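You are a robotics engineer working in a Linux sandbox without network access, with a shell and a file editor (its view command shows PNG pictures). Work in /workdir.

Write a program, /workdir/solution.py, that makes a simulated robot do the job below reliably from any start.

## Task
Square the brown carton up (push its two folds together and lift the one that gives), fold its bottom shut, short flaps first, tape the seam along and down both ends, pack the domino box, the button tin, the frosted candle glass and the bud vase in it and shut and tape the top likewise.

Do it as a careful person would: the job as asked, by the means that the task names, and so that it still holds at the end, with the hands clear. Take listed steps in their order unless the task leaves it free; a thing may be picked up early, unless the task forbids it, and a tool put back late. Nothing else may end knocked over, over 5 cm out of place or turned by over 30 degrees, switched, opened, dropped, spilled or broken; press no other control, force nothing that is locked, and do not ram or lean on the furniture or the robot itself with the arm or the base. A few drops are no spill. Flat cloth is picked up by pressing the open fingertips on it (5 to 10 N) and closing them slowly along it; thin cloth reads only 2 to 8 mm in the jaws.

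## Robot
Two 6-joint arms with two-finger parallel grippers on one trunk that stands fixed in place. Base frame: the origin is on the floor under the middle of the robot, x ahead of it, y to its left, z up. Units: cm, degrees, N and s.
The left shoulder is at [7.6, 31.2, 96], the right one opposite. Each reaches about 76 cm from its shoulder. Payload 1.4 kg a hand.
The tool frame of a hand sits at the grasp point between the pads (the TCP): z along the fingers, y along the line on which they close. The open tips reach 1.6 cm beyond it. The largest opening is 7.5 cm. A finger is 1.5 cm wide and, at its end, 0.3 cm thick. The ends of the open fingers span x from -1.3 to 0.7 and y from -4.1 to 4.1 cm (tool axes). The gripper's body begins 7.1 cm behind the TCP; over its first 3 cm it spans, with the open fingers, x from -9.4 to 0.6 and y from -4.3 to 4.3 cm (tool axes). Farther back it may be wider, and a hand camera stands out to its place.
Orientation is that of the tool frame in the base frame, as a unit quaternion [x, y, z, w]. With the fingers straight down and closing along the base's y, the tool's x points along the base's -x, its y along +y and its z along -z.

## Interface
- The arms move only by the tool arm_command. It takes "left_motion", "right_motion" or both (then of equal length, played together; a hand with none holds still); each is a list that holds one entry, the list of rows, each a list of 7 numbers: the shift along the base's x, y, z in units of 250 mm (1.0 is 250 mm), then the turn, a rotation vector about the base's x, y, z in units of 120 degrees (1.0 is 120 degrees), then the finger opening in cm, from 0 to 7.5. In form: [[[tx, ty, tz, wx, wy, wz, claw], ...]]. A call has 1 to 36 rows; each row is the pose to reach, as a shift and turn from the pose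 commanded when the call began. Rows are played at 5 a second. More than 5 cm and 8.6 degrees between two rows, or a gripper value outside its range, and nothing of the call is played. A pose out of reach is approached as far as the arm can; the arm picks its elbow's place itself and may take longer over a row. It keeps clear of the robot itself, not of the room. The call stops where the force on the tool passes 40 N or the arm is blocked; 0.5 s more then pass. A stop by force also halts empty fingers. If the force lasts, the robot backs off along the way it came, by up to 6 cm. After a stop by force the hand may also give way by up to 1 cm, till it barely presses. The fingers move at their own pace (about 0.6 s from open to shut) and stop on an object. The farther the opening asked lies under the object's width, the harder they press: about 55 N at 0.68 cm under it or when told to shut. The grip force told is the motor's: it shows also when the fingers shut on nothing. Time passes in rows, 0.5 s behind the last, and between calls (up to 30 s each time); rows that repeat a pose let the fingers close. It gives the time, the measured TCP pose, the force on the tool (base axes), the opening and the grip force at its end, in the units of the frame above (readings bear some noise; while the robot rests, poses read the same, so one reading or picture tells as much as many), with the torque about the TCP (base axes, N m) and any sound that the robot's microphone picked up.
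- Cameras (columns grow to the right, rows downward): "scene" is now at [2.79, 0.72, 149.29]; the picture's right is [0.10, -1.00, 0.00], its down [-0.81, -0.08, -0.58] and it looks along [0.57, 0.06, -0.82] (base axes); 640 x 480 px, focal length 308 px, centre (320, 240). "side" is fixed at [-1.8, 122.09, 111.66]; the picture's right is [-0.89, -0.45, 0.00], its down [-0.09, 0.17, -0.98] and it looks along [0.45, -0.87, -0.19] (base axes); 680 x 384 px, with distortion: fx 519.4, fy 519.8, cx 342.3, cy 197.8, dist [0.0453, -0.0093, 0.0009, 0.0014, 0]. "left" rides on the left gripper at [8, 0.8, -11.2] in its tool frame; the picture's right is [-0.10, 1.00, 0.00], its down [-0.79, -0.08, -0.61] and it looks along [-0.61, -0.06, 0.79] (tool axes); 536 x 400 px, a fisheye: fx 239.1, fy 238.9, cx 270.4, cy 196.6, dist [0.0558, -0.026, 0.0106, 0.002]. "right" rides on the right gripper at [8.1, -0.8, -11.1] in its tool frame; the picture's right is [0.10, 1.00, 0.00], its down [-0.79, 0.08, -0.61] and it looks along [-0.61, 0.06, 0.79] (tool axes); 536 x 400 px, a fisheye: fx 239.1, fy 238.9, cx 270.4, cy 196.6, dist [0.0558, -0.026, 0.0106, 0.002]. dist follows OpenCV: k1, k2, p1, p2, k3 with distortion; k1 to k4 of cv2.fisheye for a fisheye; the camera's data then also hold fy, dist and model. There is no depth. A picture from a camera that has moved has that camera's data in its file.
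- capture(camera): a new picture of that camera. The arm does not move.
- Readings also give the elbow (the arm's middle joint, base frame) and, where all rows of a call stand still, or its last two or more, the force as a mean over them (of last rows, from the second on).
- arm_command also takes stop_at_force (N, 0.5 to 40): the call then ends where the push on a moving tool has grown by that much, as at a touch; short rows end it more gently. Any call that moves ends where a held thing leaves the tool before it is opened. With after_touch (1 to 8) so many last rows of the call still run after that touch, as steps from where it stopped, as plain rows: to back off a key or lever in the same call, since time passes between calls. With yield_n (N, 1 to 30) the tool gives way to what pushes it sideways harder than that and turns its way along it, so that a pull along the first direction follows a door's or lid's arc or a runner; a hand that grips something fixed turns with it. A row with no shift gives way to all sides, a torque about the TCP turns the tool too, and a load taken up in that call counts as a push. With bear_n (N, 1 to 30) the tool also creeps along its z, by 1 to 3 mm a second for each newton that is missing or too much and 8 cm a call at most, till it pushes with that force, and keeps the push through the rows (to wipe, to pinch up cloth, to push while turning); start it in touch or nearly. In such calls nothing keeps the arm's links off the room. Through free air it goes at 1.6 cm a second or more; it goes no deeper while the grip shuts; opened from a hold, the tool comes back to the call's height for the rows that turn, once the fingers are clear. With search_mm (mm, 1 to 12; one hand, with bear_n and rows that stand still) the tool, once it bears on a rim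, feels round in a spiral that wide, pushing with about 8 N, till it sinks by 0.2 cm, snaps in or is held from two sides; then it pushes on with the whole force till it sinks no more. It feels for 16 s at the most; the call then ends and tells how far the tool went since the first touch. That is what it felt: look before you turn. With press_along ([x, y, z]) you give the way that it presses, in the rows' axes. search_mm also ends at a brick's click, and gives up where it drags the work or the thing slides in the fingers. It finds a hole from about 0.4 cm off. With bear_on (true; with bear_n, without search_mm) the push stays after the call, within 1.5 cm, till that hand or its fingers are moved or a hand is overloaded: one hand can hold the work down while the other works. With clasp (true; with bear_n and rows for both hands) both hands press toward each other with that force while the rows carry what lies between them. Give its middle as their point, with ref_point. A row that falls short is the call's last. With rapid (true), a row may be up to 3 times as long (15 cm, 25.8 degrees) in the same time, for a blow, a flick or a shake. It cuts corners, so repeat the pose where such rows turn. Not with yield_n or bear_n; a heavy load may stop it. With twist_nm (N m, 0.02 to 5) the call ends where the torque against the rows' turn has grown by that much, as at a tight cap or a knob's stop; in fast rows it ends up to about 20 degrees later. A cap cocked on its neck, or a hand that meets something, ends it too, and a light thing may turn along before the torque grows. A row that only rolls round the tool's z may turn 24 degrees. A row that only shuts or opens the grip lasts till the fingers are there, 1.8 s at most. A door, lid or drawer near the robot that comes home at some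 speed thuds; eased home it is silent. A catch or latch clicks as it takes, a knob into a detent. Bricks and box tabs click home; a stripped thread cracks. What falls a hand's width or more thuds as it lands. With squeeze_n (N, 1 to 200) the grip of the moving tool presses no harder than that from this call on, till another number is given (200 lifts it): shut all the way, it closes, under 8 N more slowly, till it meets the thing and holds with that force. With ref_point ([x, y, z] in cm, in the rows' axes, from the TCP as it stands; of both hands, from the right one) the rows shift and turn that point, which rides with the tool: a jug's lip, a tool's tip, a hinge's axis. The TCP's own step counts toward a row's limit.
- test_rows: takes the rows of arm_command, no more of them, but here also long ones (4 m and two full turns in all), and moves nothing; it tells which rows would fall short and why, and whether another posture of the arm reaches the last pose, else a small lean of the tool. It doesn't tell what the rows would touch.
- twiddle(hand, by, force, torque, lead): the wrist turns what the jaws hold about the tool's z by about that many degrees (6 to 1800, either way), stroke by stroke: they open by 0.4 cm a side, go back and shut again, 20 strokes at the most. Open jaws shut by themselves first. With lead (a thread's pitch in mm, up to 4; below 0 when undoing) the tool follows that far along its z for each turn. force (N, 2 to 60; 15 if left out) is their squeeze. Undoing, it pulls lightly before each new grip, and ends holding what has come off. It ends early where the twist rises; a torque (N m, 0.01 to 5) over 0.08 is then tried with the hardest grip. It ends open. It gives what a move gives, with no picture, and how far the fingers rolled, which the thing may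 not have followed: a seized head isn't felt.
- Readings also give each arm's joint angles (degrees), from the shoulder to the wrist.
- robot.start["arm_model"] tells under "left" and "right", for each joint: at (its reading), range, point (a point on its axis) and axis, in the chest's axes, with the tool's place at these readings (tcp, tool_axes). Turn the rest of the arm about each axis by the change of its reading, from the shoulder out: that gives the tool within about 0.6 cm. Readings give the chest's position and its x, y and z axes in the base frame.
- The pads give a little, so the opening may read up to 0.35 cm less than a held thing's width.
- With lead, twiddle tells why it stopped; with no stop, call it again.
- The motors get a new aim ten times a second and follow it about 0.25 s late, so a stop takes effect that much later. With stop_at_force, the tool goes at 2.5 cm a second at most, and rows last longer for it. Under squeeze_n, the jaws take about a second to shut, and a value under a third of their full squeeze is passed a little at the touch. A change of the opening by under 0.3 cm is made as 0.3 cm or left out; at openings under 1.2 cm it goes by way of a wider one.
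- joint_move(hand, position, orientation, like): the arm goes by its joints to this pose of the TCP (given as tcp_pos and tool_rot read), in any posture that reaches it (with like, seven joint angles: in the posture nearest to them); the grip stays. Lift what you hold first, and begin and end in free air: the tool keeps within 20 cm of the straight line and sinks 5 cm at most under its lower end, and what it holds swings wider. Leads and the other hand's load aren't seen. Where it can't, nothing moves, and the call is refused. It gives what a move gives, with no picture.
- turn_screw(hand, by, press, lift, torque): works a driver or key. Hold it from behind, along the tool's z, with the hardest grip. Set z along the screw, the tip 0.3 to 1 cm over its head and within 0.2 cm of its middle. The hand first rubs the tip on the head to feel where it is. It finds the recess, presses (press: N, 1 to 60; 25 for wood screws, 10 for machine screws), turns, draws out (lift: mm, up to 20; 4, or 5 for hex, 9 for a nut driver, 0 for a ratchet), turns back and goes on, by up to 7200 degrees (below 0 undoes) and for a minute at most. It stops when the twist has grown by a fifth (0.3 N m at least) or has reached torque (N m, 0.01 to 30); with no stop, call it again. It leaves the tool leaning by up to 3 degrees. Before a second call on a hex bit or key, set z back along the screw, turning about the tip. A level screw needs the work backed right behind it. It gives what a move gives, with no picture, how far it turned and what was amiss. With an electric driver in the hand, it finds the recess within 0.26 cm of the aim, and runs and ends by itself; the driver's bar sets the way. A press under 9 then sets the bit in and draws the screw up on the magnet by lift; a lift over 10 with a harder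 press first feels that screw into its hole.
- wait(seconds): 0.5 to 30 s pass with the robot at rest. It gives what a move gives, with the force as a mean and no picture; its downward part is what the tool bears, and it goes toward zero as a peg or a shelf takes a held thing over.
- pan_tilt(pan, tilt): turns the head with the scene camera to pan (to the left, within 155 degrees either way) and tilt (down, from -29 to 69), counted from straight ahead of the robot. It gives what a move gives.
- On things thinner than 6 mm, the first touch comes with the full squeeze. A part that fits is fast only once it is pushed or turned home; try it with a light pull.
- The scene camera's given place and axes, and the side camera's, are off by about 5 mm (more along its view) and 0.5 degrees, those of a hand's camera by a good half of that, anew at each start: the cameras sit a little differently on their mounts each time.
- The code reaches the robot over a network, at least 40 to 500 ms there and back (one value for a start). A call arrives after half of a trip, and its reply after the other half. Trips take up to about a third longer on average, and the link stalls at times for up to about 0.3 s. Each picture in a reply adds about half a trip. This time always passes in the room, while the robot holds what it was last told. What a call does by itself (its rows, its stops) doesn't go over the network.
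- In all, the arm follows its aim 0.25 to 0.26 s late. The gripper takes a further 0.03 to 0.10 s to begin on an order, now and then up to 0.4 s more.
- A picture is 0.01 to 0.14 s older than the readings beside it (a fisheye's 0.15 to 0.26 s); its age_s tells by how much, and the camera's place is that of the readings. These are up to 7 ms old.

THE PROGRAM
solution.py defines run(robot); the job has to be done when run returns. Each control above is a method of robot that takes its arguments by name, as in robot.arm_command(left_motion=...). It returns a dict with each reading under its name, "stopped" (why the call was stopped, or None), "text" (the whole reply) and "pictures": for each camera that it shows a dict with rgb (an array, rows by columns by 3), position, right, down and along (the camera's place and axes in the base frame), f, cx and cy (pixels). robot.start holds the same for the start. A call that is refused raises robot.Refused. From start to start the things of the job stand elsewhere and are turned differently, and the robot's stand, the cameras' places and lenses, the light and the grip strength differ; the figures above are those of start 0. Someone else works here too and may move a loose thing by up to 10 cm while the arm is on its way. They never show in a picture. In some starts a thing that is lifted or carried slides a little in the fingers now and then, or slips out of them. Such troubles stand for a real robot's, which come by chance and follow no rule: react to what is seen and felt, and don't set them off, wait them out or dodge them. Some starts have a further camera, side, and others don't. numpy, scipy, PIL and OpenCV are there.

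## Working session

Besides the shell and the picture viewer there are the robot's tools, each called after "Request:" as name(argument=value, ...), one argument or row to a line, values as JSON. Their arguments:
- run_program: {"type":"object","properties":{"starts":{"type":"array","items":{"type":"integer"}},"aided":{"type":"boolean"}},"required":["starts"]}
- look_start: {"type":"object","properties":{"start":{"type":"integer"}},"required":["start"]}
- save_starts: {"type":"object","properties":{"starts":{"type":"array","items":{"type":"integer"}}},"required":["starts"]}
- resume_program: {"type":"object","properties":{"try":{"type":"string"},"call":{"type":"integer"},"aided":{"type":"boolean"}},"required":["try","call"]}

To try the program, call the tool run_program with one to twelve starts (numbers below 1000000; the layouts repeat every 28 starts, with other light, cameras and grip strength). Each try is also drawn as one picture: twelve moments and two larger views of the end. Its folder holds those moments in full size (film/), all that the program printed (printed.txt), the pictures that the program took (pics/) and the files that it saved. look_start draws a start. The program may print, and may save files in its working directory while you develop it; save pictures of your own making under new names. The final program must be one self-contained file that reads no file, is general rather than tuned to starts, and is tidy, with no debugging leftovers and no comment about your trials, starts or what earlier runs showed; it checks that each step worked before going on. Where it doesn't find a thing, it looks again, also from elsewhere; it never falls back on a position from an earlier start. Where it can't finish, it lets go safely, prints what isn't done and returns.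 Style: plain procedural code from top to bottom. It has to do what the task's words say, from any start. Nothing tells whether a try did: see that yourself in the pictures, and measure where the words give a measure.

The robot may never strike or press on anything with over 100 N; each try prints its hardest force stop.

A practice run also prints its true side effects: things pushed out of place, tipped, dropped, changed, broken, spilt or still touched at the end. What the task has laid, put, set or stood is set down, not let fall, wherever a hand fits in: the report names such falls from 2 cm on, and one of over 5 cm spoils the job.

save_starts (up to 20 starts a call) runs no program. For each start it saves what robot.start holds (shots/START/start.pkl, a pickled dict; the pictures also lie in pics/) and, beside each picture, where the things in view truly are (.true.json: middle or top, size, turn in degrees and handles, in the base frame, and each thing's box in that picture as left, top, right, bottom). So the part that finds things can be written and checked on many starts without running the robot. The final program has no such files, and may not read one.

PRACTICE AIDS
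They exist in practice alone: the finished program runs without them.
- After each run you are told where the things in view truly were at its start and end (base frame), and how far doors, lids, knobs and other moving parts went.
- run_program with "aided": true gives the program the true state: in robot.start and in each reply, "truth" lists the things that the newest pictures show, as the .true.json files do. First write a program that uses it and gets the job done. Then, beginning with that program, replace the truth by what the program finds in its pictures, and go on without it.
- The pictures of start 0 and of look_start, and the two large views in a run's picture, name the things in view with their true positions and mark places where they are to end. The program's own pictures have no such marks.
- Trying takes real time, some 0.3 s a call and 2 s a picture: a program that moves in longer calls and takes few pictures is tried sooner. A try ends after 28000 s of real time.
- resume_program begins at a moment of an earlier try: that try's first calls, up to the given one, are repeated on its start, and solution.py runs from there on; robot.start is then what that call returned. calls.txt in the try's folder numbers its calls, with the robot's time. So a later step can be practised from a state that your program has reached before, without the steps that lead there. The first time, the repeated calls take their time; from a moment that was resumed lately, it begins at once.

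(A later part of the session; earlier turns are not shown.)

```bash
cd /workdir && cat src/60_job.py dev/hooks.py
```

```text
# ---------------------------------------------------------------- the job

def choose_places():
    """Places for the work on the carton: within both arms' reach, on the table, and clear of the shakers."""
    (ahead, beside), flat, nearest = WORLD['tall shaker'][0][:2], CARTON['mid'], EDGES['near']
    folding = vec(max(42.0, nearest + 9.5), min(-3.5, beside - 21))
    PLACES.update(flat=vec(np.clip(flat[0], max(43.5, nearest + 11.5), np.clip(nearest + 28, 45, 48)), beside - 34.5, TABLE),
                  folding=folding, packing=vec(max(43.0, folding[0]), folding[1]))
    for end, least, across in (('bottom', 46.0, min(0.0, beside - np.interp(ahead, (33, 39), (30.5, 20)))), ('top', nearest + 13, min(2.0, beside - 20))):
        PLACES[end] = vec(max(least, 6 + np.sqrt(49 ** 2 - (across + 30) ** 2)), across)


def gun_ease(place, hold):
    return ease('right', *gun_grasp(place, *hold), [side_wall()])


def gun_place(turns, *holds):
    """A place for the gun, as far right as the wall and the wrist allow for these holds."""
    ahead = max(32.0, EDGES['near'] + 12)
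    for aside, turn in itertools.product(np.arange(13, 24, 0.5), turns):
        middle = vec(ahead, EDGES['right'] + aside, 0) - rot(Z, turn) @ HANDLE
        if min(gun_ease((middle, turn + off), hold) for hold in holds for off in (-6, 3)) > 1.2:
            return middle[:2], turn
    raise Trouble('there is no place for the tape gun')


def work_zones():
    """Blocks on the table that the carton and the hands are going to sweep."""
    start, turn, goal = vec(*CARTON['mid'][:2], TABLE), CARTON['turn'], PLACES['flat']
    zones = [(start + f * (goal - start), rot(Z, (1 - f) * turn), vec(12.6, 18.7, 5)) for f in np.arange(1, 7) / 6]
    return zones + [(goal + 3.5 * X, np.eye(3), vec(8, 29, 5)), (vec(45.5, PLACES['folding'][1] + 1, TABLE), np.eye(3), vec(13, 17.5, 5)),
                    block_of('tape gun', PLACES['gun ready'])]


# Each of the following steps looks first. It tells that its work is done, or else it does the next part of it.

def survey():
    rest('left', 'right')
    call('pan_tilt', pan=0, tilt=55)
    look_for('carton')
    return True


def lay_out():
    see_carton()
    look_for('tape gun', 'tall shaker', *THINGS)
    choose_places()
    PLACES.update({'gun aside': gun_place([5], CARRYING), 'gun ready': gun_place(range(10, 60, 2), CARRYING, WORKING)}); print(PLACES)
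    return True


def move_gun(place):
    """Lays the tape gun at one of its places. If it has come to lie a little askew there, the hand aims off the other way."""
    look_for('tape gun')
    middle, turn = found = WORLD['tape gun']
    to = PLACES.get(place, found)
    askew = wrap(turn - to[1])
    there = np.linalg.norm(middle[:2] - to[0][:2]) < 3 and abs(askew) < 15
    if there and (place != 'gun ready' or gun_ease(found, WORKING) > -0.5):
        return True
    take('right', 'tape gun', *gun_grasp(found, *CARRYING))
    PLACES.setdefault('gun home', found)
    move(right=shifted('right', 4 * Z), speed=6)
    lower('right', *gun_grasp((to[0], to[1] - np.clip(askew, -10, 10) * there), *CARRYING))
    WORLD['tape gun'] = to
    rest('right')


def make_room():
    """Takes the things out of the way, as far as that can be done."""
    see_carton()
    look()
    zones = work_zones()
    in_the_way = [name for name in THINGS if min(gap_to_block(footprint(name), *zone) for zone in zones) < 0.6]
    return not (any(shift(name, zones) for name in in_the_way) or any(free_up(name, zones) for name in in_the_way))


def place_flat():
    mid, _ = see_carton()
    off, turn = PLACES['flat'][:2] - mid[:2], wrap(CARTON['turn'])
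    if -2.5 < off[0] < 1.5 and abs(off[1]) < 1.5 and abs(turn) < 6:
        return True
    part = min(1.0, 38 / max(abs(turn), 1))
    to = vec(*(mid[:2] + part * off), TABLE)
    expect(mid=to, turn=turn * (1 - part))
    drag(vec(*mid[:2], TABLE), to, -part * turn)
    rest('left', 'right')


def prepare(name):
    """While the carton is still flat: puts a thing where it can be taken for packing, as far as that can be done."""
    look_for(name)
    return packing_holds(name, later=True) or not (shift(name, work_zones(), handy_only=True) or free_up(name, work_zones()))


def open_carton(widths):
    """Squares the flat carton up, stands it bottom up, and folds the first short flap, which keeps it square."""
    mid, A = see_carton()
    shear, goal = CARTON['shear'], vec(*PLACES['folding'], TABLE + 12.6)
    across = 7.67 * rot(Z, shear) @ X
    if CARTON['stance'] is STANDING:
        if abs(shear) < 15 and CARTON['flaps'][2] > 55:
            return True
        take_far_flap(mid + A @ across + 5.1 * Z, A, goal + across + 5.1 * Z)
    elif shear > -70 and np.abs(mid - PLACES['flat'])[:2].max() < 7 and abs(wrap(CARTON['turn'])) < 20:
        expect(stance=STANDING, mid=goal, turn=0.0)
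        stand_up(mid + A @ (LYING @ across - 5.1 * X), A, goal + across + 5.1 * Z)
    else:
        if place_flat():
            expect(mid=mid + 2 * A[:, 1], shear=-55.0)
            square_up(vec(*mid[:2], TABLE), A, next(widths))
            rest('left', 'right')
        return False
    expect(mid=goal, turn=0.0, shear=-5.0)
    if shear < -20:
        bend_walls(goal, shear); mark('bent')
    expect(shear=-2.0, flaps=[0, 0, 75, 0])
    fold_first(goal, CARTON['flaps'][2])
    rest('left', 'right')


def in_place(mid, A, place, turn, slack, bring=turn_carton):
    """Tells whether the standing carton is at a place, within so many cm and degrees. If not, it is brought there.

    A flap and the arm give before the carton slides, so a short pull on a flap aims beyond the place."""
    off, askew = place - mid[:2], wrap(turn - CARTON['turn'])
    if np.linalg.norm(off) < slack[0] and abs(askew) < slack[1]:
        return True
    expect(mid=place, turn=turn)
    beyond = bring is turn_carton and abs(askew) < 25
    bring(mid, A, vec(*(place + beyond * capped(off, 1.8)), mid[2]), rot(Z, turn + beyond * np.clip(askew / 2, -3, 3)))
    rest('left', 'right')
    return False


def shut_short_flaps(begun):
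    """Folds the short flaps in. At the top they cannot be bent far, so the far long flap has to keep them down."""
    mid, A = see_carton()
    (far, near, left, right), top = CARTON['flaps'], CARTON['shut']
    if min(left, right) > 70 and (far > 20 or not top):
        return True
    if not in_place(mid, A, PLACES['packing' if top else 'folding'], -3.0 * top, (4.5, 11 if top else 13)):
        return False
    begun.append('left' if left < 25 else 'right' if right < 25 else 'both')
    if begun[-2:] == [begun[-1]] * 2 and min(left, right) < 25:
        begun.clear()
        spread_long(mid, A)
    elif left < 25:
        expect(flaps=[far, near, 50, right])
        fold('left', mid, A, Y)
    elif right < 25:
        expect(flaps=[far, near, left, 50])
        fold('right', mid, A, -Y, 30)
    elif top:
        expect(flaps=[far, near, 55, 75])
        crease_down(mid, A, left=97, right=135)
        expect(flaps=[29, near, 85, 85])
        catch_short(mid, A, np.clip(far - 4, 0, 20))
    else:
        expect(flaps=[far, near, 90, 90])
        crease_down(mid, A, left=165, right=165)
    rest('left', 'right')


def shut_long_flaps(folded):
    mid, A = see_carton()
    flaps, top = list(CARTON['flaps']), CARTON['shut']
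    sides = [side for side in ((0, 1) if top else (1, 0)) if side not in folded or (flaps[side] < 43 and folded.count(side) < 3)]
    if not sides:
        return True
    if not folded and not in_place(mid, A, PLACES['top' if top else 'bottom'], TAPING, (3, 8)):
        return False
    flaps[sides[0]] = 48
    expect(flaps=flaps)
    fold(('left', 'right')[sides[0]], mid, A, (X, -X)[sides[0]])
    folded.append(sides[0])
    rest('left', 'right')


def seal(strokes):
    """Tapes the flaps shut. While the tape leaves a gap, one more stroke is made a little to the side."""
    mid, A = see_carton()
    if strokes and tape_missing(mid, A) < 1:
        CARTON['flaps'] = [90, 90, 90, 90]
        return True
    if len(strokes) < 5 and in_place(mid, A, PLACES['top' if CARTON['shut'] else 'bottom'], TAPING, (3.5, 5), steer) and move_gun('gun ready'):
        take('right', 'tape gun', *gun_grasp(WORLD['tape gun'], *WORKING))
        move(right=shifted('right', 4 * Z), speed=6)
        move(right=shifted('right', 18 * Z), speed=12)
        tape(*see_carton(), strokes)
        set_down('right', *TAKEN['right'])
        rest('left', 'right')


def turn_over():
    """Stands the carton on its end, and from there on its bottom. If it slips from the hands, it lands farther off."""
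    mid, A = see_carton()
    if CARTON['stance'] is ON_END:
        expect(stance=STANDING, mid=PLACES['packing'], turn=0.0)
        expect(turn=-60.0)
        set_upright(mid + 11.17 * Z - 4.7 * A[:, 0], A, PLACES['packing'])
    elif CARTON['shut']:
        return in_place(mid, A, PLACES['packing'], 0.0, (3.5, 10))
    elif in_place(mid, A, vec(48.5, PLACES['folding'][1] + 1), 88.0, (2.5, 7.5), steer):
        end = PLACES['folding'] + vec(2, 2.5)
        for ahead in (50, 57, end[0]):
            expect(stance=ON_END, shut=True, mid=vec(ahead, end[1]), turn=CARTON['turn'] - 90, flaps=[0, 0, 0, 0])
        tip_over(mid, A, end)
    rest('left', 'right')


def pack(name):
    mid, A = see_carton()
    if name in PACKED or not in_place(mid, A, PLACES['packing'], 0.0, (4.5, 13)):
        return name in PACKED
    look_for(name)
    holds = packing_holds(name)
    print('pack hold', holds[:1])
    if holds:
        _, hand, hold = holds[0]
        take(hand, name, *grasp_pose(name, WORLD[name], hold))
        rise(hand, 0)
        put_in(hand, name, mid, A)
        rest(hand)
    elif not (shift(name, []) or free_up(name, [])) and move_gun('gun aside'):
        raise Trouble(f'there is no way to take hold of the {name}')


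def insist(tries, step, *arguments):
    """Repeats a step till it finds its work done, and tells whether it did. After a mishap the hands let go first."""
    mishap = False
    for number in range(tries + 1):
        try:
            if mishap:
                withdraw()
            mishap = False
            if number < tries and step(*arguments):
                return True
        except Trouble as trouble:
            print('Trouble:', trouble)
            mishap = True
    return False


def run(robot):
    dev_begin(robot)
    widths = itertools.cycle(((0.4, 1.3), (0.4, 1.05), (0.4, 1.55), (0.0, 1.3), (0.7, 1.3)))
    work = [('finding the carton', 3, survey),
            ('calibrating the arms', 3, calibrate),
            ('finding the things', 3, lay_out),
            ('laying the tape gun aside', 6, move_gun, 'gun aside'),
            ('making room', 12, make_room),
            ('sliding the flat carton into place', 8, place_flat),
            *[(f'laying the {name} ready', 6, prepare, name) for name in THINGS],
            ('making room', 6, make_room),
            ('squaring the carton up', 14, open_carton, widths),
            ('folding the short bottom flaps', 10, shut_short_flaps, []),
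            ('folding the long bottom flaps', 10, shut_long_flaps, []),
            ('taping the bottom', 15, seal, []),
            ('turning the carton over', 11, turn_over),
            *[(f'packing the {name}', 9, pack, name) for name in THINGS],
            ('folding the short top flaps', 12, shut_short_flaps, []),
            ('folding the long top flaps', 10, shut_long_flaps, []),
            ('taping the top', 15, seal, [])]
    while work and insist(*work[0][1:]):
        del work[0]
    undone = [task[0] for task in work]
    if not insist(6, move_gun, 'gun home'):
        undone.append('putting the tape gun back')
    print('Not done: ' + ', '.join(undone) if undone else 'The carton is packed and taped shut.')


# ================================================================ development hooks (not in the final program)
import json, pickle, traceback
np.set_printoptions(suppress=True, linewidth=250, precision=1)
DEV = {'n': 0, 'truth': {}, 'fresh': {}}
_log = open('log.txt', 'w')
_print = print


def print(*a):
    _log.write(' '.join(('%.1f' % x) if isinstance(x, (float, np.floating)) else str(x) for x in a) + '\n')
    _log.flush()


def _note(r):
    if r.get('truth') is not None:
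        DEV['fresh'] = {t['name']: t for t in r['truth']}
        DEV['truth'].update(DEV['fresh'])


_STATE = ('AIM', 'SENT', 'HEADING', 'LAG', 'WORLD', 'LOAD', 'EDGES', 'CARTON', 'PLACES', 'PACKED', 'GREEN', 'FLAWS', 'SIZE', 'TRIED', 'TAKEN', 'GUESSES', 'STEP', 'MISSED', 'ASIDE')
STEP = {'done': 0, 'at': 0}
_call = call


def _keep():
    with open('rec.pkl', 'ab') as f:
        pickle.dump({'n': DEV['n'], 'aim': AIM, 'r': {k: v for k, v in LINK['reply'].items() if k != 'pictures'}, 'truth': DEV['truth'], 'fresh': list(DEV['fresh']),
                     'state': {k: globals()[k] for k in _STATE if k in globals()}}, f)


def call(name, **kw):
    r = _call(name, **kw)
    DEV['n'] += 1
    _note(r)
    if name == 'arm_command':
        s = '#%d t=%.0f' % (DEV['n'], r['time'])
        for h in SIDE:
            if h + '_motion' in kw:
                p, R = pose(h)
                s += ' | %s %s e%s r%s F%s g%.2f' % (h[0].upper(), p, p - AIM[h][0], rotvec(R @ AIM[h][1].T).round(0), felt(h).round(0), opening(h))
        extra = [l[:150] for l in r['text'].split('\n') if not l.startswith(('left_', 'right_', 'time', 'chest', 'head', 'left joints', 'right joints', 'stop'))]
        print(s, (r['stopped'] or '')[:90], extra or '')
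    else:
        print('#%d %s %s' % (DEV['n'], name, kw.get('camera', '')))
        _keep()
    return r


_move = move


def move(*a, **kw):
    try:
        return _move(*a, **kw)
    finally:
        _keep()


def mark(tag):
    print('MARK', tag, DEV['n'], 't=%.0f' % LINK['reply']['time'])
    _keep()


def angles(tag=''):
    T = DEV['fresh']
    if not T:
        return
    f = lambda n: '%.0f' % T['brown carton ' + n]['now'] if 'brown carton ' + n in T else '-'
    w = [('%.1f' % (T[n]['now'] if 'back' not in n else 180 - T[n]['now'])) for n in T if 'wall' in n][:1]
    b = true_box() if 'brown carton' in T and 'brown carton back wall' in T else None
    if not w:
        return
    print('   ', tag, 'wall', *w, 'bot', *[f(s + ' bottom flap') for s in ('front', 'back', 'left', 'right')], *(['top'] + [f(s + ' top flap') for s in ('front', 'back', 'left', 'right')] if CARTON.get('shut') else []),
          *([b[0], b[1]] if b else []))


def true_box(near=0):
    T = DEV['truth']
    if 'brown carton back wall' not in T or 'brown carton' not in T:
        return None
    a, b = vec(*T['brown carton']['centre']), vec(*T['brown carton back wall']['centre'])
    return (a + b) / 2, near + wrap(bearing(b - a) - near, 180)


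def tell(*names):
    for n, t in sorted(DEV['truth'].items()):
        if any(k in n + '$' for k in names):
            print('   ', n, *[('%s=%s' % (k[0], t[k])) for k in ('centre', 'yaw', 'tilt', 'now') if k in t])
< truncated lines 363-508 >
```

```bash
cd /workdir && for d in runs/129_*; do echo "== $d"; grep -E '^(tape |Trouble|Not done|The carton|calibrate)' $d/log.txt | cut -c1-150; done; sed -n 95,200p dev/hooks.py; cat dev/ends.py
```

```text
== runs/129_start114
calibrate 895 [0.6 1.8] [ 0.1 -0.1 -0.2 -0.3  1.  -0.4 -0.   0.1  0.  -0.2 -0.3 -0.2  0.2 -0.3 -0.2] [-0.1 -0.1  0.2  1.1 -0.4 -1.2  0.8  0.1 -0.2  0.
tape 9999998898888888889988888999889999999999999999999
tape 9998899888889988899988999998899998999999999999999
The carton is packed and taped shut.
== runs/129_start53
calibrate 1014 [0.6 2. ] [ 0.2  0.3 -0.5 -0.6 -0.3  0.6 -0.7  0.2  0.3 -0.  -0.2  0.4  0.2 -0.1 -0. ] [ 0.4  0.3  0.3  1.   1.3 -4.2  0.2 -0.1  0.2 -0
tape 9999999998999999999999999999999999999999999999989
tape 9999999899999999999999999999999999999999999999999
The carton is packed and taped shut.
== runs/129_start56
calibrate 953 [0.5 1.8] [ 0.1 -0.   0.1  0.1  1.  -1.1 -0.4  0.4  0.2  0.1  0.3 -0.2 -0.  -0.2 -0.2] [ 0.1  0.1  0.2  2.6 -0.7  5.6  1.  -0.5 -0.1 -0.
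Trouble: stopped in row 1 (left hand): the held thing left the tool; the commanded pose is now the measured one
tape 9999999999999999999999999999999999999999999999989
Trouble: stopped in row 3 (right hand): the arm was blocked; the commanded pose is now the measured one
tape 9898888999999999999999999999999999999999999999999
The carton is packed and taped shut.
== runs/129_start59
calibrate 939 [0.6 2.3] [-0.   0.   0.1  1.8  0.9 -2.6  0.2 -0.3 -0.3 -0.1  0.3  0.1  0.  -0.2 -0.1] [-0.1  0.2  0.2  1.9 -0.2 -0.8  0.4 -0.4 -0.1  0.
tape 9999888888888888888888888888888888888888888777778
tape 9988888888888888888888888888888888888899988999999
The carton is packed and taped shut.
== runs/129_start60
calibrate 765 [0.6 1.8] [ 0.2 -0.2  0.8  3.2  2.9  2.2  1.4 -0.1 -0.1  0.  -0.3  0.3  0.2  0.  -0. ] [-0.1  0.3  0.1  1.3 -0.5  1.1  0.7  0.1  0.   0.
Trouble: the tape does not stick to the far end
tape 9988888888888887887888887887777788877888888777778
tape 9888888888888888888888888888888888888888888999989
The carton is packed and taped shut.
== runs/129_start63
calibrate 1027 [0.6 1.9] [ 0.   0.1 -0.   0.9  0.9  0.1  0.3  0.1  0.1  0.  -0.2 -0.1  0.1 -0.2 -0.2] [ 0.2 -0.2 -0.3  1.3  0.5 -2.2  0.5 -0.  -0.4  0
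tape 9999988888899889998899888898999989999999999999988
Trouble: the button tin was missed
Trouble: the button tin was missed
tape 9988988988998899998999998889999989999999999999999
The carton is packed and taped shut.
== runs/129_start64
calibrate 941 [0.6 1.9] [-0.2  0.1 -0.2  2.8  0.1  2.2  0.6  0.3 -0.   0.1  0.2  0.5 -0.3 -0.  -0.1] [ 0.3 -0.1  0.4 -0.6  1.  -0.3 -0.3  0.2  0.1 -0.
Trouble: the button tin is not where it was
tape 9998888889989889888888888888999999999999999999978
tape 9999999999998888888888898988999999999999999999999
The carton is packed and taped shut.
== runs/129_start65
calibrate 1040 [0.6 2. ] [-0.1  0.2 -0.4  1.9  0.5  1.3  0.7  0.2 -0.   0.2  0.1 -0.1  0.1 -0.  -0.1] [-0.   0.1 -0.   1.  -0.2  0.9  0.6 -0.3 -0.2 -0
tape 9998888889889988888889888998899999999999999999889
Trouble: stopped in row 3 (right hand): the arm was blocked; the commanded pose is now the measured one
tape 9998899988889888888988888989999999999999999999999
The carton is packed and taped shut.
== runs/129_start66
calibrate 965 [0.5 2. ] [ 0.1  0.3 -0.4 -0.3 -1.6  2.2  1.4  0.3  0.2  0.2  0.1 -0.   0.1 -0.2 -0.2] [ 0.4 -0.5 -0.1 -3.3  1.9  0.3 -0.1 -0.6  0.1  0.
tape 9998989899999888889888888899999999999999999999988
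tape 9998988888888888888889889999999999999999999999999
The carton is packed and taped shut.
== runs/129_start68
calibrate 1068 [0.5 2. ] [-0.3 -0.1 -0.4 -0.  -0.5  1.4 -0.5  0.5 -0.1 -0.  -0.1 -0.3  0.1 -0.1 -0.1] [ 0.4 -0.2  0.1 -1.7  1.3 -0.4 -1.   0.2  0.1  0
tape 9998888999999999898899999999999999999999999999989
tape 9999999999999999999999999899999999999999999999999
The carton is packed and taped shut.
== runs/129_start69
calibrate 965 [0.5 1.8] [-0.2 -0.3 -0.2  1.6  0.2 -4.8  0.9  0.2 -0.3  0.  -0.  -0.4  0.2 -0.3 -0.2] [-0.1  0.1  0.3  1.2 -2.2 -3.3  1.4 -0.2  0.1  0.
tape 9998888888888888988888988888899999999999999999879
tape 9988888998988889999999999999999999999999999999999
The carton is packed and taped shut.
== runs/129_start70
calibrate 1042 [0.6 1.7] [ 0.1 -0.4  0.3  3.3  1.4  4.5  1.9 -0.4 -0.4  0.   0.  -1.   0.2 -0.1 -0.1] [ 0.3  0.5 -0.4  1.4  2.8  2.5  1.   0.1  0.1 -0
tape 9998888888888888888888888888888899988889999999989
tape 9998999999888989999999999999999999999999999999999
The carton is packed and taped shut.


def dev_begin(robot):
    begin(robot)
    _note(robot.start)
    if RESUME:
        import base64, zlib
        key = vec(*robot.start['left_tcp_pos'], *robot.start['right_tcp_pos'], robot.start['time'])
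        e = pickle.loads(zlib.decompress(base64.b64decode(min(RESUME, key=lambda r: np.linalg.norm(key - r[0]))[1])))
        DEV['n'] = e['n']
        DEV['truth'] = {**e['truth'], **DEV['truth']}
        if 'state' in e:
            for k, v in e['state'].items():
                if k in ('PACKED', 'GUESSES', 'MISSED', 'ASIDE'):
                    globals()[k][:] = v
                elif k in globals():
                    globals()[k].update(v)
        STEP['at'] = 0
        for c in [CARTON] + GUESSES:
            if c:
                c['stance'] = next(s for s in (LYING, STANDING, ON_END) if np.allclose(s, c['stance']))
        for h in SIDE:
            LOAD[h] = LOAD[h] if LOAD[h][0] else EMPTY


def wall(n):
    return vec(*DEV['truth']['brown carton' + n]['centre'])


def body():
    T = DEV['truth']
    if not all('brown carton' + n in T for n in ('', ' back wall', ' left wall', ' right wall')):
        return
    m = (wall('') + wall(' back wall')) / 2
    y = unit(wall(' back wall') - wall(''))
    fresh = [n for n in ('left', 'right') if 'brown carton %s wall' % n in DEV['fresh']]
    x = unit(m - wall(' left wall')) if 'right' not in fresh else unit(wall(' right wall') - m)
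    print('    body', m, 'long', x.round(2).tolist(), 'across', y.round(2).tolist())


def roll_log(step, at, trim, words):
    print('ROLL', np.round(step, 1), '->', at, 'trim', trim, [words] if words else '')


_look = look


def look(*a):
    shown = _look(*a)
    T, out = DEV['fresh'], []
    for n in list(THINGS) + ['tall shaker', 'short shaker', 'tape gun']:
        t = T.get(n) or T.get('red ' + n)
        if n not in PACKED:
            e = '?' if not t or n not in WORLD else '%s%s' % ((WORLD[n][0][:2] - vec(*t['centre'][:2])).round(1).tolist(), '' if is_round(n) else ' %.0f' % wrap(WORLD[n][1] - t['yaw'], 360 if 'gun' in n else 180))
            out.append('%s%s %s' % (n.split()[0 if 'shaker' in n else -1], '' if n in shown else ' UNSEEN', e))
    print('    look', '; '.join(out))
    return shown


_see_carton = see_carton
_fit_carton = fit_carton


def fit_carton(*a, **k):
    r = _fit_carton(*a, **k)
    DEV.setdefault('fits', []).append(r)
    return r


def see_carton():
    DEV['fits'] = []
    try:
        return _see_carton()
    finally:
        b = carton_error()
        print('    see', *['%.0f/%.2f' % f[:2] for f in DEV['fits'][:3]], '(%d)' % len(DEV['fits']), vec(*CARTON['mid']), 'turn', CARTON['turn'], 'shear', CARTON['shear'], 'flaps', np.round(CARTON['flaps']).tolist(),
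              *(['ERR', *b] if b else []))
        if b:
            angles()


def carton_error():
    P = np.array([t['centre'] for n, t in DEV['fresh'].items() if 'carton' in n and 'inside' not in n])
    if len(P) < 3:
        return None
    M = carton_panels(carton_numbers())[0].mean(1)
    Q = M[np.linalg.norm(P[:, None] - M, axis=2).argmin(1)]
    p, q = (P - P.mean(0))[:, :2], (Q - Q.mean(0))[:, :2]
    return (Q - P).mean(0), np.degrees(np.arctan2((p[:, 0] * q[:, 1] - p[:, 1] * q[:, 0]).sum(), (p * q).sum())), 'max', np.linalg.norm(Q - P, axis=1).max()


_insist = insist


def insist(tries, step, *a):
    STEP['at'] += 1
    if STEP['at'] <= STEP['done']:
        return True
    if STEP['at'] > DEV.get('last', 99):
        raise SystemError('stop')
    def logged(*a):
        mark('%d %s %s' % (STEP['at'], step.__name__, a[0] if a and isinstance(a[0], str) else ''))
        try:
            return step(*a)
        except Trouble as t:
            _print('%s t=%.0f: %s' % (step.__name__, LINK['reply']['time'], str(t)[:70]))
def ends():
    mid, A = see_carton()
    for hand in SIDE:
        out = SIDE[hand] * A[:, 1]
        move(**{hand: swing(hand, (vec(*(mid + 21 * out)[:2], 88), leaning(-out, 15), 7.5))})
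        snap(hand)
    rest('left', 'right')
_turn_over = turn_over
def turn_over():
    done = _turn_over()
    if done: ends()
    return done
DEV['last'] = 14
run = guarded(run)
_begin = dev_begin
def dev_begin(robot):
    _begin(robot)
    PLACES['gun ready'] = gun_place(range(10, 60, 2), CARRYING, WORKING)
```

Request:
run_program(
  starts=[57,61,62,67,71,72,73,74,75,76,77,78],
  aided=true,
)

```text
start 57: the program ran to its end; ended at 1244 s after 673 calls; force stops 0; side effects: none; picture: runs/130_start57/film.png
truly, at the start (base frame, cm): brown carton middle [33.3, 4.8, 74.2], turned -94.0 degrees; domino box middle [46.7, 23.7, 75.7], turned 36.0 degrees; brown carton inside top [28.9, 5.1, 81.8], turned -94.0 degrees; button tin middle [60.7, 35.5, 75.7], turned -139.0 degrees; frosted candle glass middle [56.8, -15.4, 77.2], turned 36.0 degrees; bud vase middle [49.5, -27.3, 77.6], turned 168.0 degrees; tall shaker middle [31.5, 26.0, 78.7], turned -81.0 degrees; brown carton back wall middle [32.4, -10.2, 75.1], turned to 178.0 degrees (shut 90.0, open 0.0); brown carton back bottom flap middle [23.5, -9.6, 75.1], turned to 0.0 degrees (shut 90.0, open 0.0); brown carton back top flap middle [41.3, -10.7, 75.1], turned to 0.0 degrees (shut 90.0, open 0.0); brown carton left wall middle [33.5, 8.3, 74.8], turned to 2.0 degrees (shut 90.0, open 0.0); brown carton left bottom flap middle [25.1, 8.8, 74.8], turned to 0.0 degrees (shut 90.0, open 0.0); brown carton left top flap middle [42.0, 7.8, 74.8], turned to 0.0 degrees (shut 90.0, open 0.0); brown carton front bottom flap middle [24.4, 5.4, 74.2], turned to 0.0 degrees (shut 90.0, open 0.0); brown carton front top flap middle [42.2, 4.3, 74.2], turned to 0.0 degrees (shut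 90.0, open 0.0); short shaker middle [27.5, 40.0, 76.7], turned -101.0 degrees
truly, at the end (base frame, cm): brown carton middle [41.6, -4.9, 79.2], turned 168.0 degrees; domino box middle [45.7, 6.5, 76.3], turned -10.0 degrees; button tin middle [44.1, -0.7, 76.3], turned 169.0 degrees; frosted candle glass middle [34.6, 1.2, 77.9], turned 118.0 degrees; bud vase middle [35.5, 9.3, 78.3], turned -160.0 degrees; short shaker middle [27.5, 40.0, 76.7], turned -101.0 degrees; tall shaker middle [31.5, 26.0, 78.7], turned -81.0 degrees; red tape gun middle [40.2, -40.8, 76.9], turned 6.0 degrees; brown carton back top flap middle [43.7, 6.5, 84.3], turned to 90.3 degrees (shut 90.0, open 0.0); brown carton back wall middle [44.4, 10.2, 79.2], turned to 91.4 degrees (shut 90.0, open 0.0); brown carton right top flap middle [35.8, 4.3, 83.9], turned to 90.0 degrees (shut 90.0, open 0.0)
truly, parts that move: brown carton back wall turns from 90 (shut) to 0 (open) degrees: 178 at the start, 50.1 to 178 on the way, 91.4 at the end; brown carton back bottom flap turns from 90 (shut) to 0 (open) degrees: 0 at the start, -4.8 to 90.4 on the way, 90 at the end; brown carton back top flap turns from 90 (shut) to 0 (open) degrees: 0 at the start, -1.1 to 90.3 on the way, 90.3 at the end; brown carton left wall turns from 90 (shut) to 0 (open) degrees: 2 at the start, 2 to 129.9 on the way, 88.6 at the end; brown carton left bottom flap turns from 90 (shut) to 0 (open) degrees: 0 at the start, 0 to 167.5 on the way, 89.7 at the end; brown carton left top flap turns from 90 (shut) to 0 (open) degrees: 0 at the start, -5.5 to 137.9 on the way, 90 at the end; brown carton front bottom flap turns from 90 (shut) to 0 (open) degrees: 0 at the start, -6.6 to 90.3 on the way, 90 at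 the end; brown carton front top flap turns from 90 (shut) to 0 (open) degrees: 0 at the start, -17.2 to 90.3 on the way, 90.3 at the end

start 61: the program ran to its end; ended at 1272 s after 662 calls; force stops 0; side effects: none; picture: runs/130_start61/film.png
truly, at the start (base frame, cm): brown carton middle [40.0, 0.5, 74.2], turned -64.0 degrees; domino box middle [59.5, 24.2, 75.7], turned 39.0 degrees; brown carton inside top [35.9, -1.4, 81.8], turned -64.0 degrees; button tin middle [51.2, 42.5, 75.7], turned -45.0 degrees; frosted candle glass middle [64.0, 0.1, 77.2], turned 93.0 degrees; bud vase middle [61.6, -25.0, 77.6], turned 88.0 degrees; brown carton front bottom flap middle [31.9, -3.3, 74.2], turned to 0.0 degrees (shut 90.0, open 0.0); brown carton left bottom flap middle [30.8, 0.0, 74.8], turned to 0.0 degrees (shut 90.0, open 0.0); brown carton back bottom flap middle [38.5, -16.8, 75.1], turned to 0.0 degrees (shut 90.0, open 0.0); brown carton left wall middle [38.4, 3.7, 74.8], turned to 2.0 degrees (shut 90.0, open 0.0); brown carton back wall middle [46.5, -13.0, 75.1], turned to 178.0 degrees (shut 90.0, open 0.0); short shaker middle [37.5, 40.0, 76.7], turned -101.0 degrees; brown carton front top flap middle [48.0, 4.4, 74.2], turned to 0.0 degrees (shut 90.0, open 0.0); brown carton left top flap middle [46.1, 7.4, 74.8], turned to 0.0 degrees (shut 90.0, open 0.0); brown carton back top flap middle [54.5, -9.1, 75.1], turned to 0.0 degrees (shut 90.0, open 0.0); tall shaker middle [41.5, 26.0, 78.7], turned -81.0 degrees
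truly, at the end (base frame, cm): brown carton middle [41.5, -6.0, 79.2], turned 166.0 degrees; domino box middle [46.3, 4.8, 76.3], turned -15.0 degrees; brown carton inside top [43.3, 1.5, 74.8], turned 166.0 degrees; button tin middle [43.7, -2.1, 76.3], turned -11.0 degrees; frosted candle glass middle [35.0, 0.1, 77.9], turned -150.0 degrees; bud vase middle [36.0, 8.5, 78.3], turned -164.0 degrees; short shaker middle [37.5, 40.0, 76.7], turned -101.0 degrees; tall shaker middle [41.5, 26.0, 78.7], turned -81.0 degrees; red tape gun middle [49.4, -40.8, 76.9], turned 7.0 degrees; brown carton back top flap middle [43.9, 5.3, 84.3], turned to 90.3 degrees (shut 90.0, open 0.0); brown carton right top flap middle [36.0, 3.3, 83.9], turned to 90.0 degrees (shut 90.0, open 0.0); brown carton back wall middle [44.8, 9.0, 79.2], turned to 91.3 degrees (shut 90.0, open 0.0)
truly, parts that move: brown carton front bottom flap turns from 90 (shut) to 0 (open) degrees: 0 at the start, -5.3 to 90.4 on the way, 90 at the end; brown carton left bottom flap turns from 90 (shut) to 0 (open) degrees: 0 at the start, 0 to 168.6 on the way, 89.7 at the end; brown carton back bottom flap turns from 90 (shut) to 0 (open) degrees: 0 at the start, -8 to 90.4 on the way, 90 at the end; brown carton left wall turns from 90 (shut) to 0 (open) degrees: 2 at the start, 2 to 128.5 on the way, 88.7 at the end; brown carton back wall turns from 90 (shut) to 0 (open) degrees: 178 at the start, 51.5 to 178 on the way, 91.3 at the end; brown carton front top flap turns from 90 (shut) to 0 (open) degrees: 0 at the start, -10.8 to 90.3 on the way, 90.3 at the end; brown carton left top flap turns from 90 (shut) to 0 (open) degrees: 0 at the start, -5.5 to 137.9 on the way, 90 at the end; brown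 carton back top flap turns from 90 (shut) to 0 (open) degrees: 0 at the start, -0.2 to 90.3 on the way, 90.3 at the end
pack t=766: the domino box is not where it was

start 62: the program ran to its end; ended at 1249 s after 636 calls; force stops 0; side effects: none; picture: runs/130_start62/film.png
truly, at the start (base frame, cm): brown carton middle [46.4, -4.3, 74.2], turned -82.0 degrees; domino box middle [64.8, 27.9, 75.7], turned 166.0 degrees; brown carton inside top [42.0, -4.9, 81.8], turned -82.0 degrees; button tin middle [64.5, 39.4, 75.7], turned 34.0 degrees; frosted candle glass middle [64.4, 0.4, 77.2], turned -70.0 degrees; bud vase middle [70.5, -11.4, 77.6], turned -121.0 degrees; short shaker middle [42.5, 40.0, 76.7], turned -101.0 degrees; tall shaker middle [46.5, 26.0, 78.7], turned -81.0 degrees; brown carton back bottom flap middle [39.8, -20.4, 75.1], turned to 0.0 degrees (shut 90.0, open 0.0); red tape gun middle [54.9, -40.8, 76.9], turned 6.0 degrees; brown carton back wall middle [48.6, -19.1, 75.1], turned to 178.0 degrees (shut 90.0, open 0.0)
truly, at the end (base frame, cm): brown carton middle [43.6, -4.0, 79.2], turned 170.0 degrees; domino box middle [47.6, 7.2, 76.3], turned 169.0 degrees; brown carton inside top [44.9, 3.6, 74.8], turned 170.0 degrees; button tin middle [46.1, 0.2, 76.3], turned -5.0 degrees; frosted candle glass middle [36.7, 1.8, 77.9], turned 47.0 degrees; bud vase middle [37.0, 8.9, 78.3], turned 33.0 degrees; short shaker middle [42.5, 40.0, 76.7], turned -101.0 degrees; tall shaker middle [46.5, 26.0, 78.7], turned -81.0 degrees; red tape gun middle [55.0, -40.8, 76.9], turned 7.0 degrees; brown carton back top flap middle [45.2, 7.4, 84.3], turned to 90.3 degrees (shut 90.0, open 0.0); brown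 carton back wall middle [45.8, 11.2, 79.2], turned to 91.5 degrees (shut 90.0, open 0.0); brown carton right top flap middle [37.5, 4.9, 83.9], turned to 90.0 degrees (shut 90.0, open 0.0)
truly, parts that move: brown carton back bottom flap turns from 90 (shut) to 0 (open) degrees: 0 at the start, -11.2 to 90.4 on the way, 90 at the end; brown carton back wall turns from 90 (shut) to 0 (open) degrees: 178 at the start, 51.7 to 178 on the way, 91.5 at the end; brown carton left bottom flap turns from 90 (shut) to 0 (open) degrees: 0 at the start, 0 to 170.7 on the way, 89.7 at the end; brown carton left wall turns from 90 (shut) to 0 (open) degrees: 2 at the start, 2 to 128.3 on the way, 88.5 at the end; brown carton left top flap turns from 90 (shut) to 0 (open) degrees: 0 at the start, -5.6 to 137.4 on the way, 90 at the end; brown carton front top flap turns from 90 (shut) to 0 (open) degrees: 0 at the start, -6.6 to 90.3 on the way, 90.3 at the end; brown carton front bottom flap turns from 90 (shut) to 0 (open) degrees: 0 at the start, -4.9 to 90.3 on the way, 90 at the end; brown carton back top flap turns from 90 (shut) to 0 (open) degrees: 0 at the start, -1.2 to 90.3 on the way, 90.3 at the end

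start 67: the program ran to its end; ended at 1329 s after 742 calls; force stops 0; side effects: none; picture: runs/130_start67/film.png
truly, at the start (base frame, cm): brown carton middle [44.5, 5.5, 74.2], turned -90.0 degrees; domino box middle [62.5, 42.6, 75.7], turned -31.0 degrees; brown carton inside top [40.0, 5.5, 81.8], turned -90.0 degrees; button tin middle [64.8, 2.6, 75.7], turned 48.0 degrees; frosted candle glass middle [64.9, -15.9, 77.2], turned -169.0 degrees; bud vase middle [55.8, -23.1, 77.6], turned -168.0 degrees; brown carton left bottom flap middle [36.0, 9.0, 74.8], turned to 0.0 degrees (shut 90.0, open 0.0); brown carton front bottom flap middle [35.6, 5.5, 74.2], turned to 0.0 degrees (shut 90.0, open 0.0); tall shaker middle [41.5, 26.0, 78.7], turned -81.0 degrees; brown carton left wall middle [44.5, 9.0, 74.8], turned to 2.0 degrees (shut 90.0, open 0.0); brown carton left top flap middle [53.0, 9.0, 74.8], turned to 0.0 degrees (shut 90.0, open 0.0); brown carton back bottom flap middle [35.6, -9.5, 75.1], turned to 0.0 degrees (shut 90.0, open 0.0); red tape gun middle [49.9, -40.8, 76.9], turned 6.0 degrees; brown carton front top flap middle [53.4, 5.5, 74.2], turned to 0.0 degrees (shut 90.0, open 0.0); short shaker middle [37.5, 40.0, 76.7], turned -101.0 degrees; brown carton back wall middle [44.5, -9.5, 75.1], turned to 178.0 degrees (shut 90.0, open 0.0)
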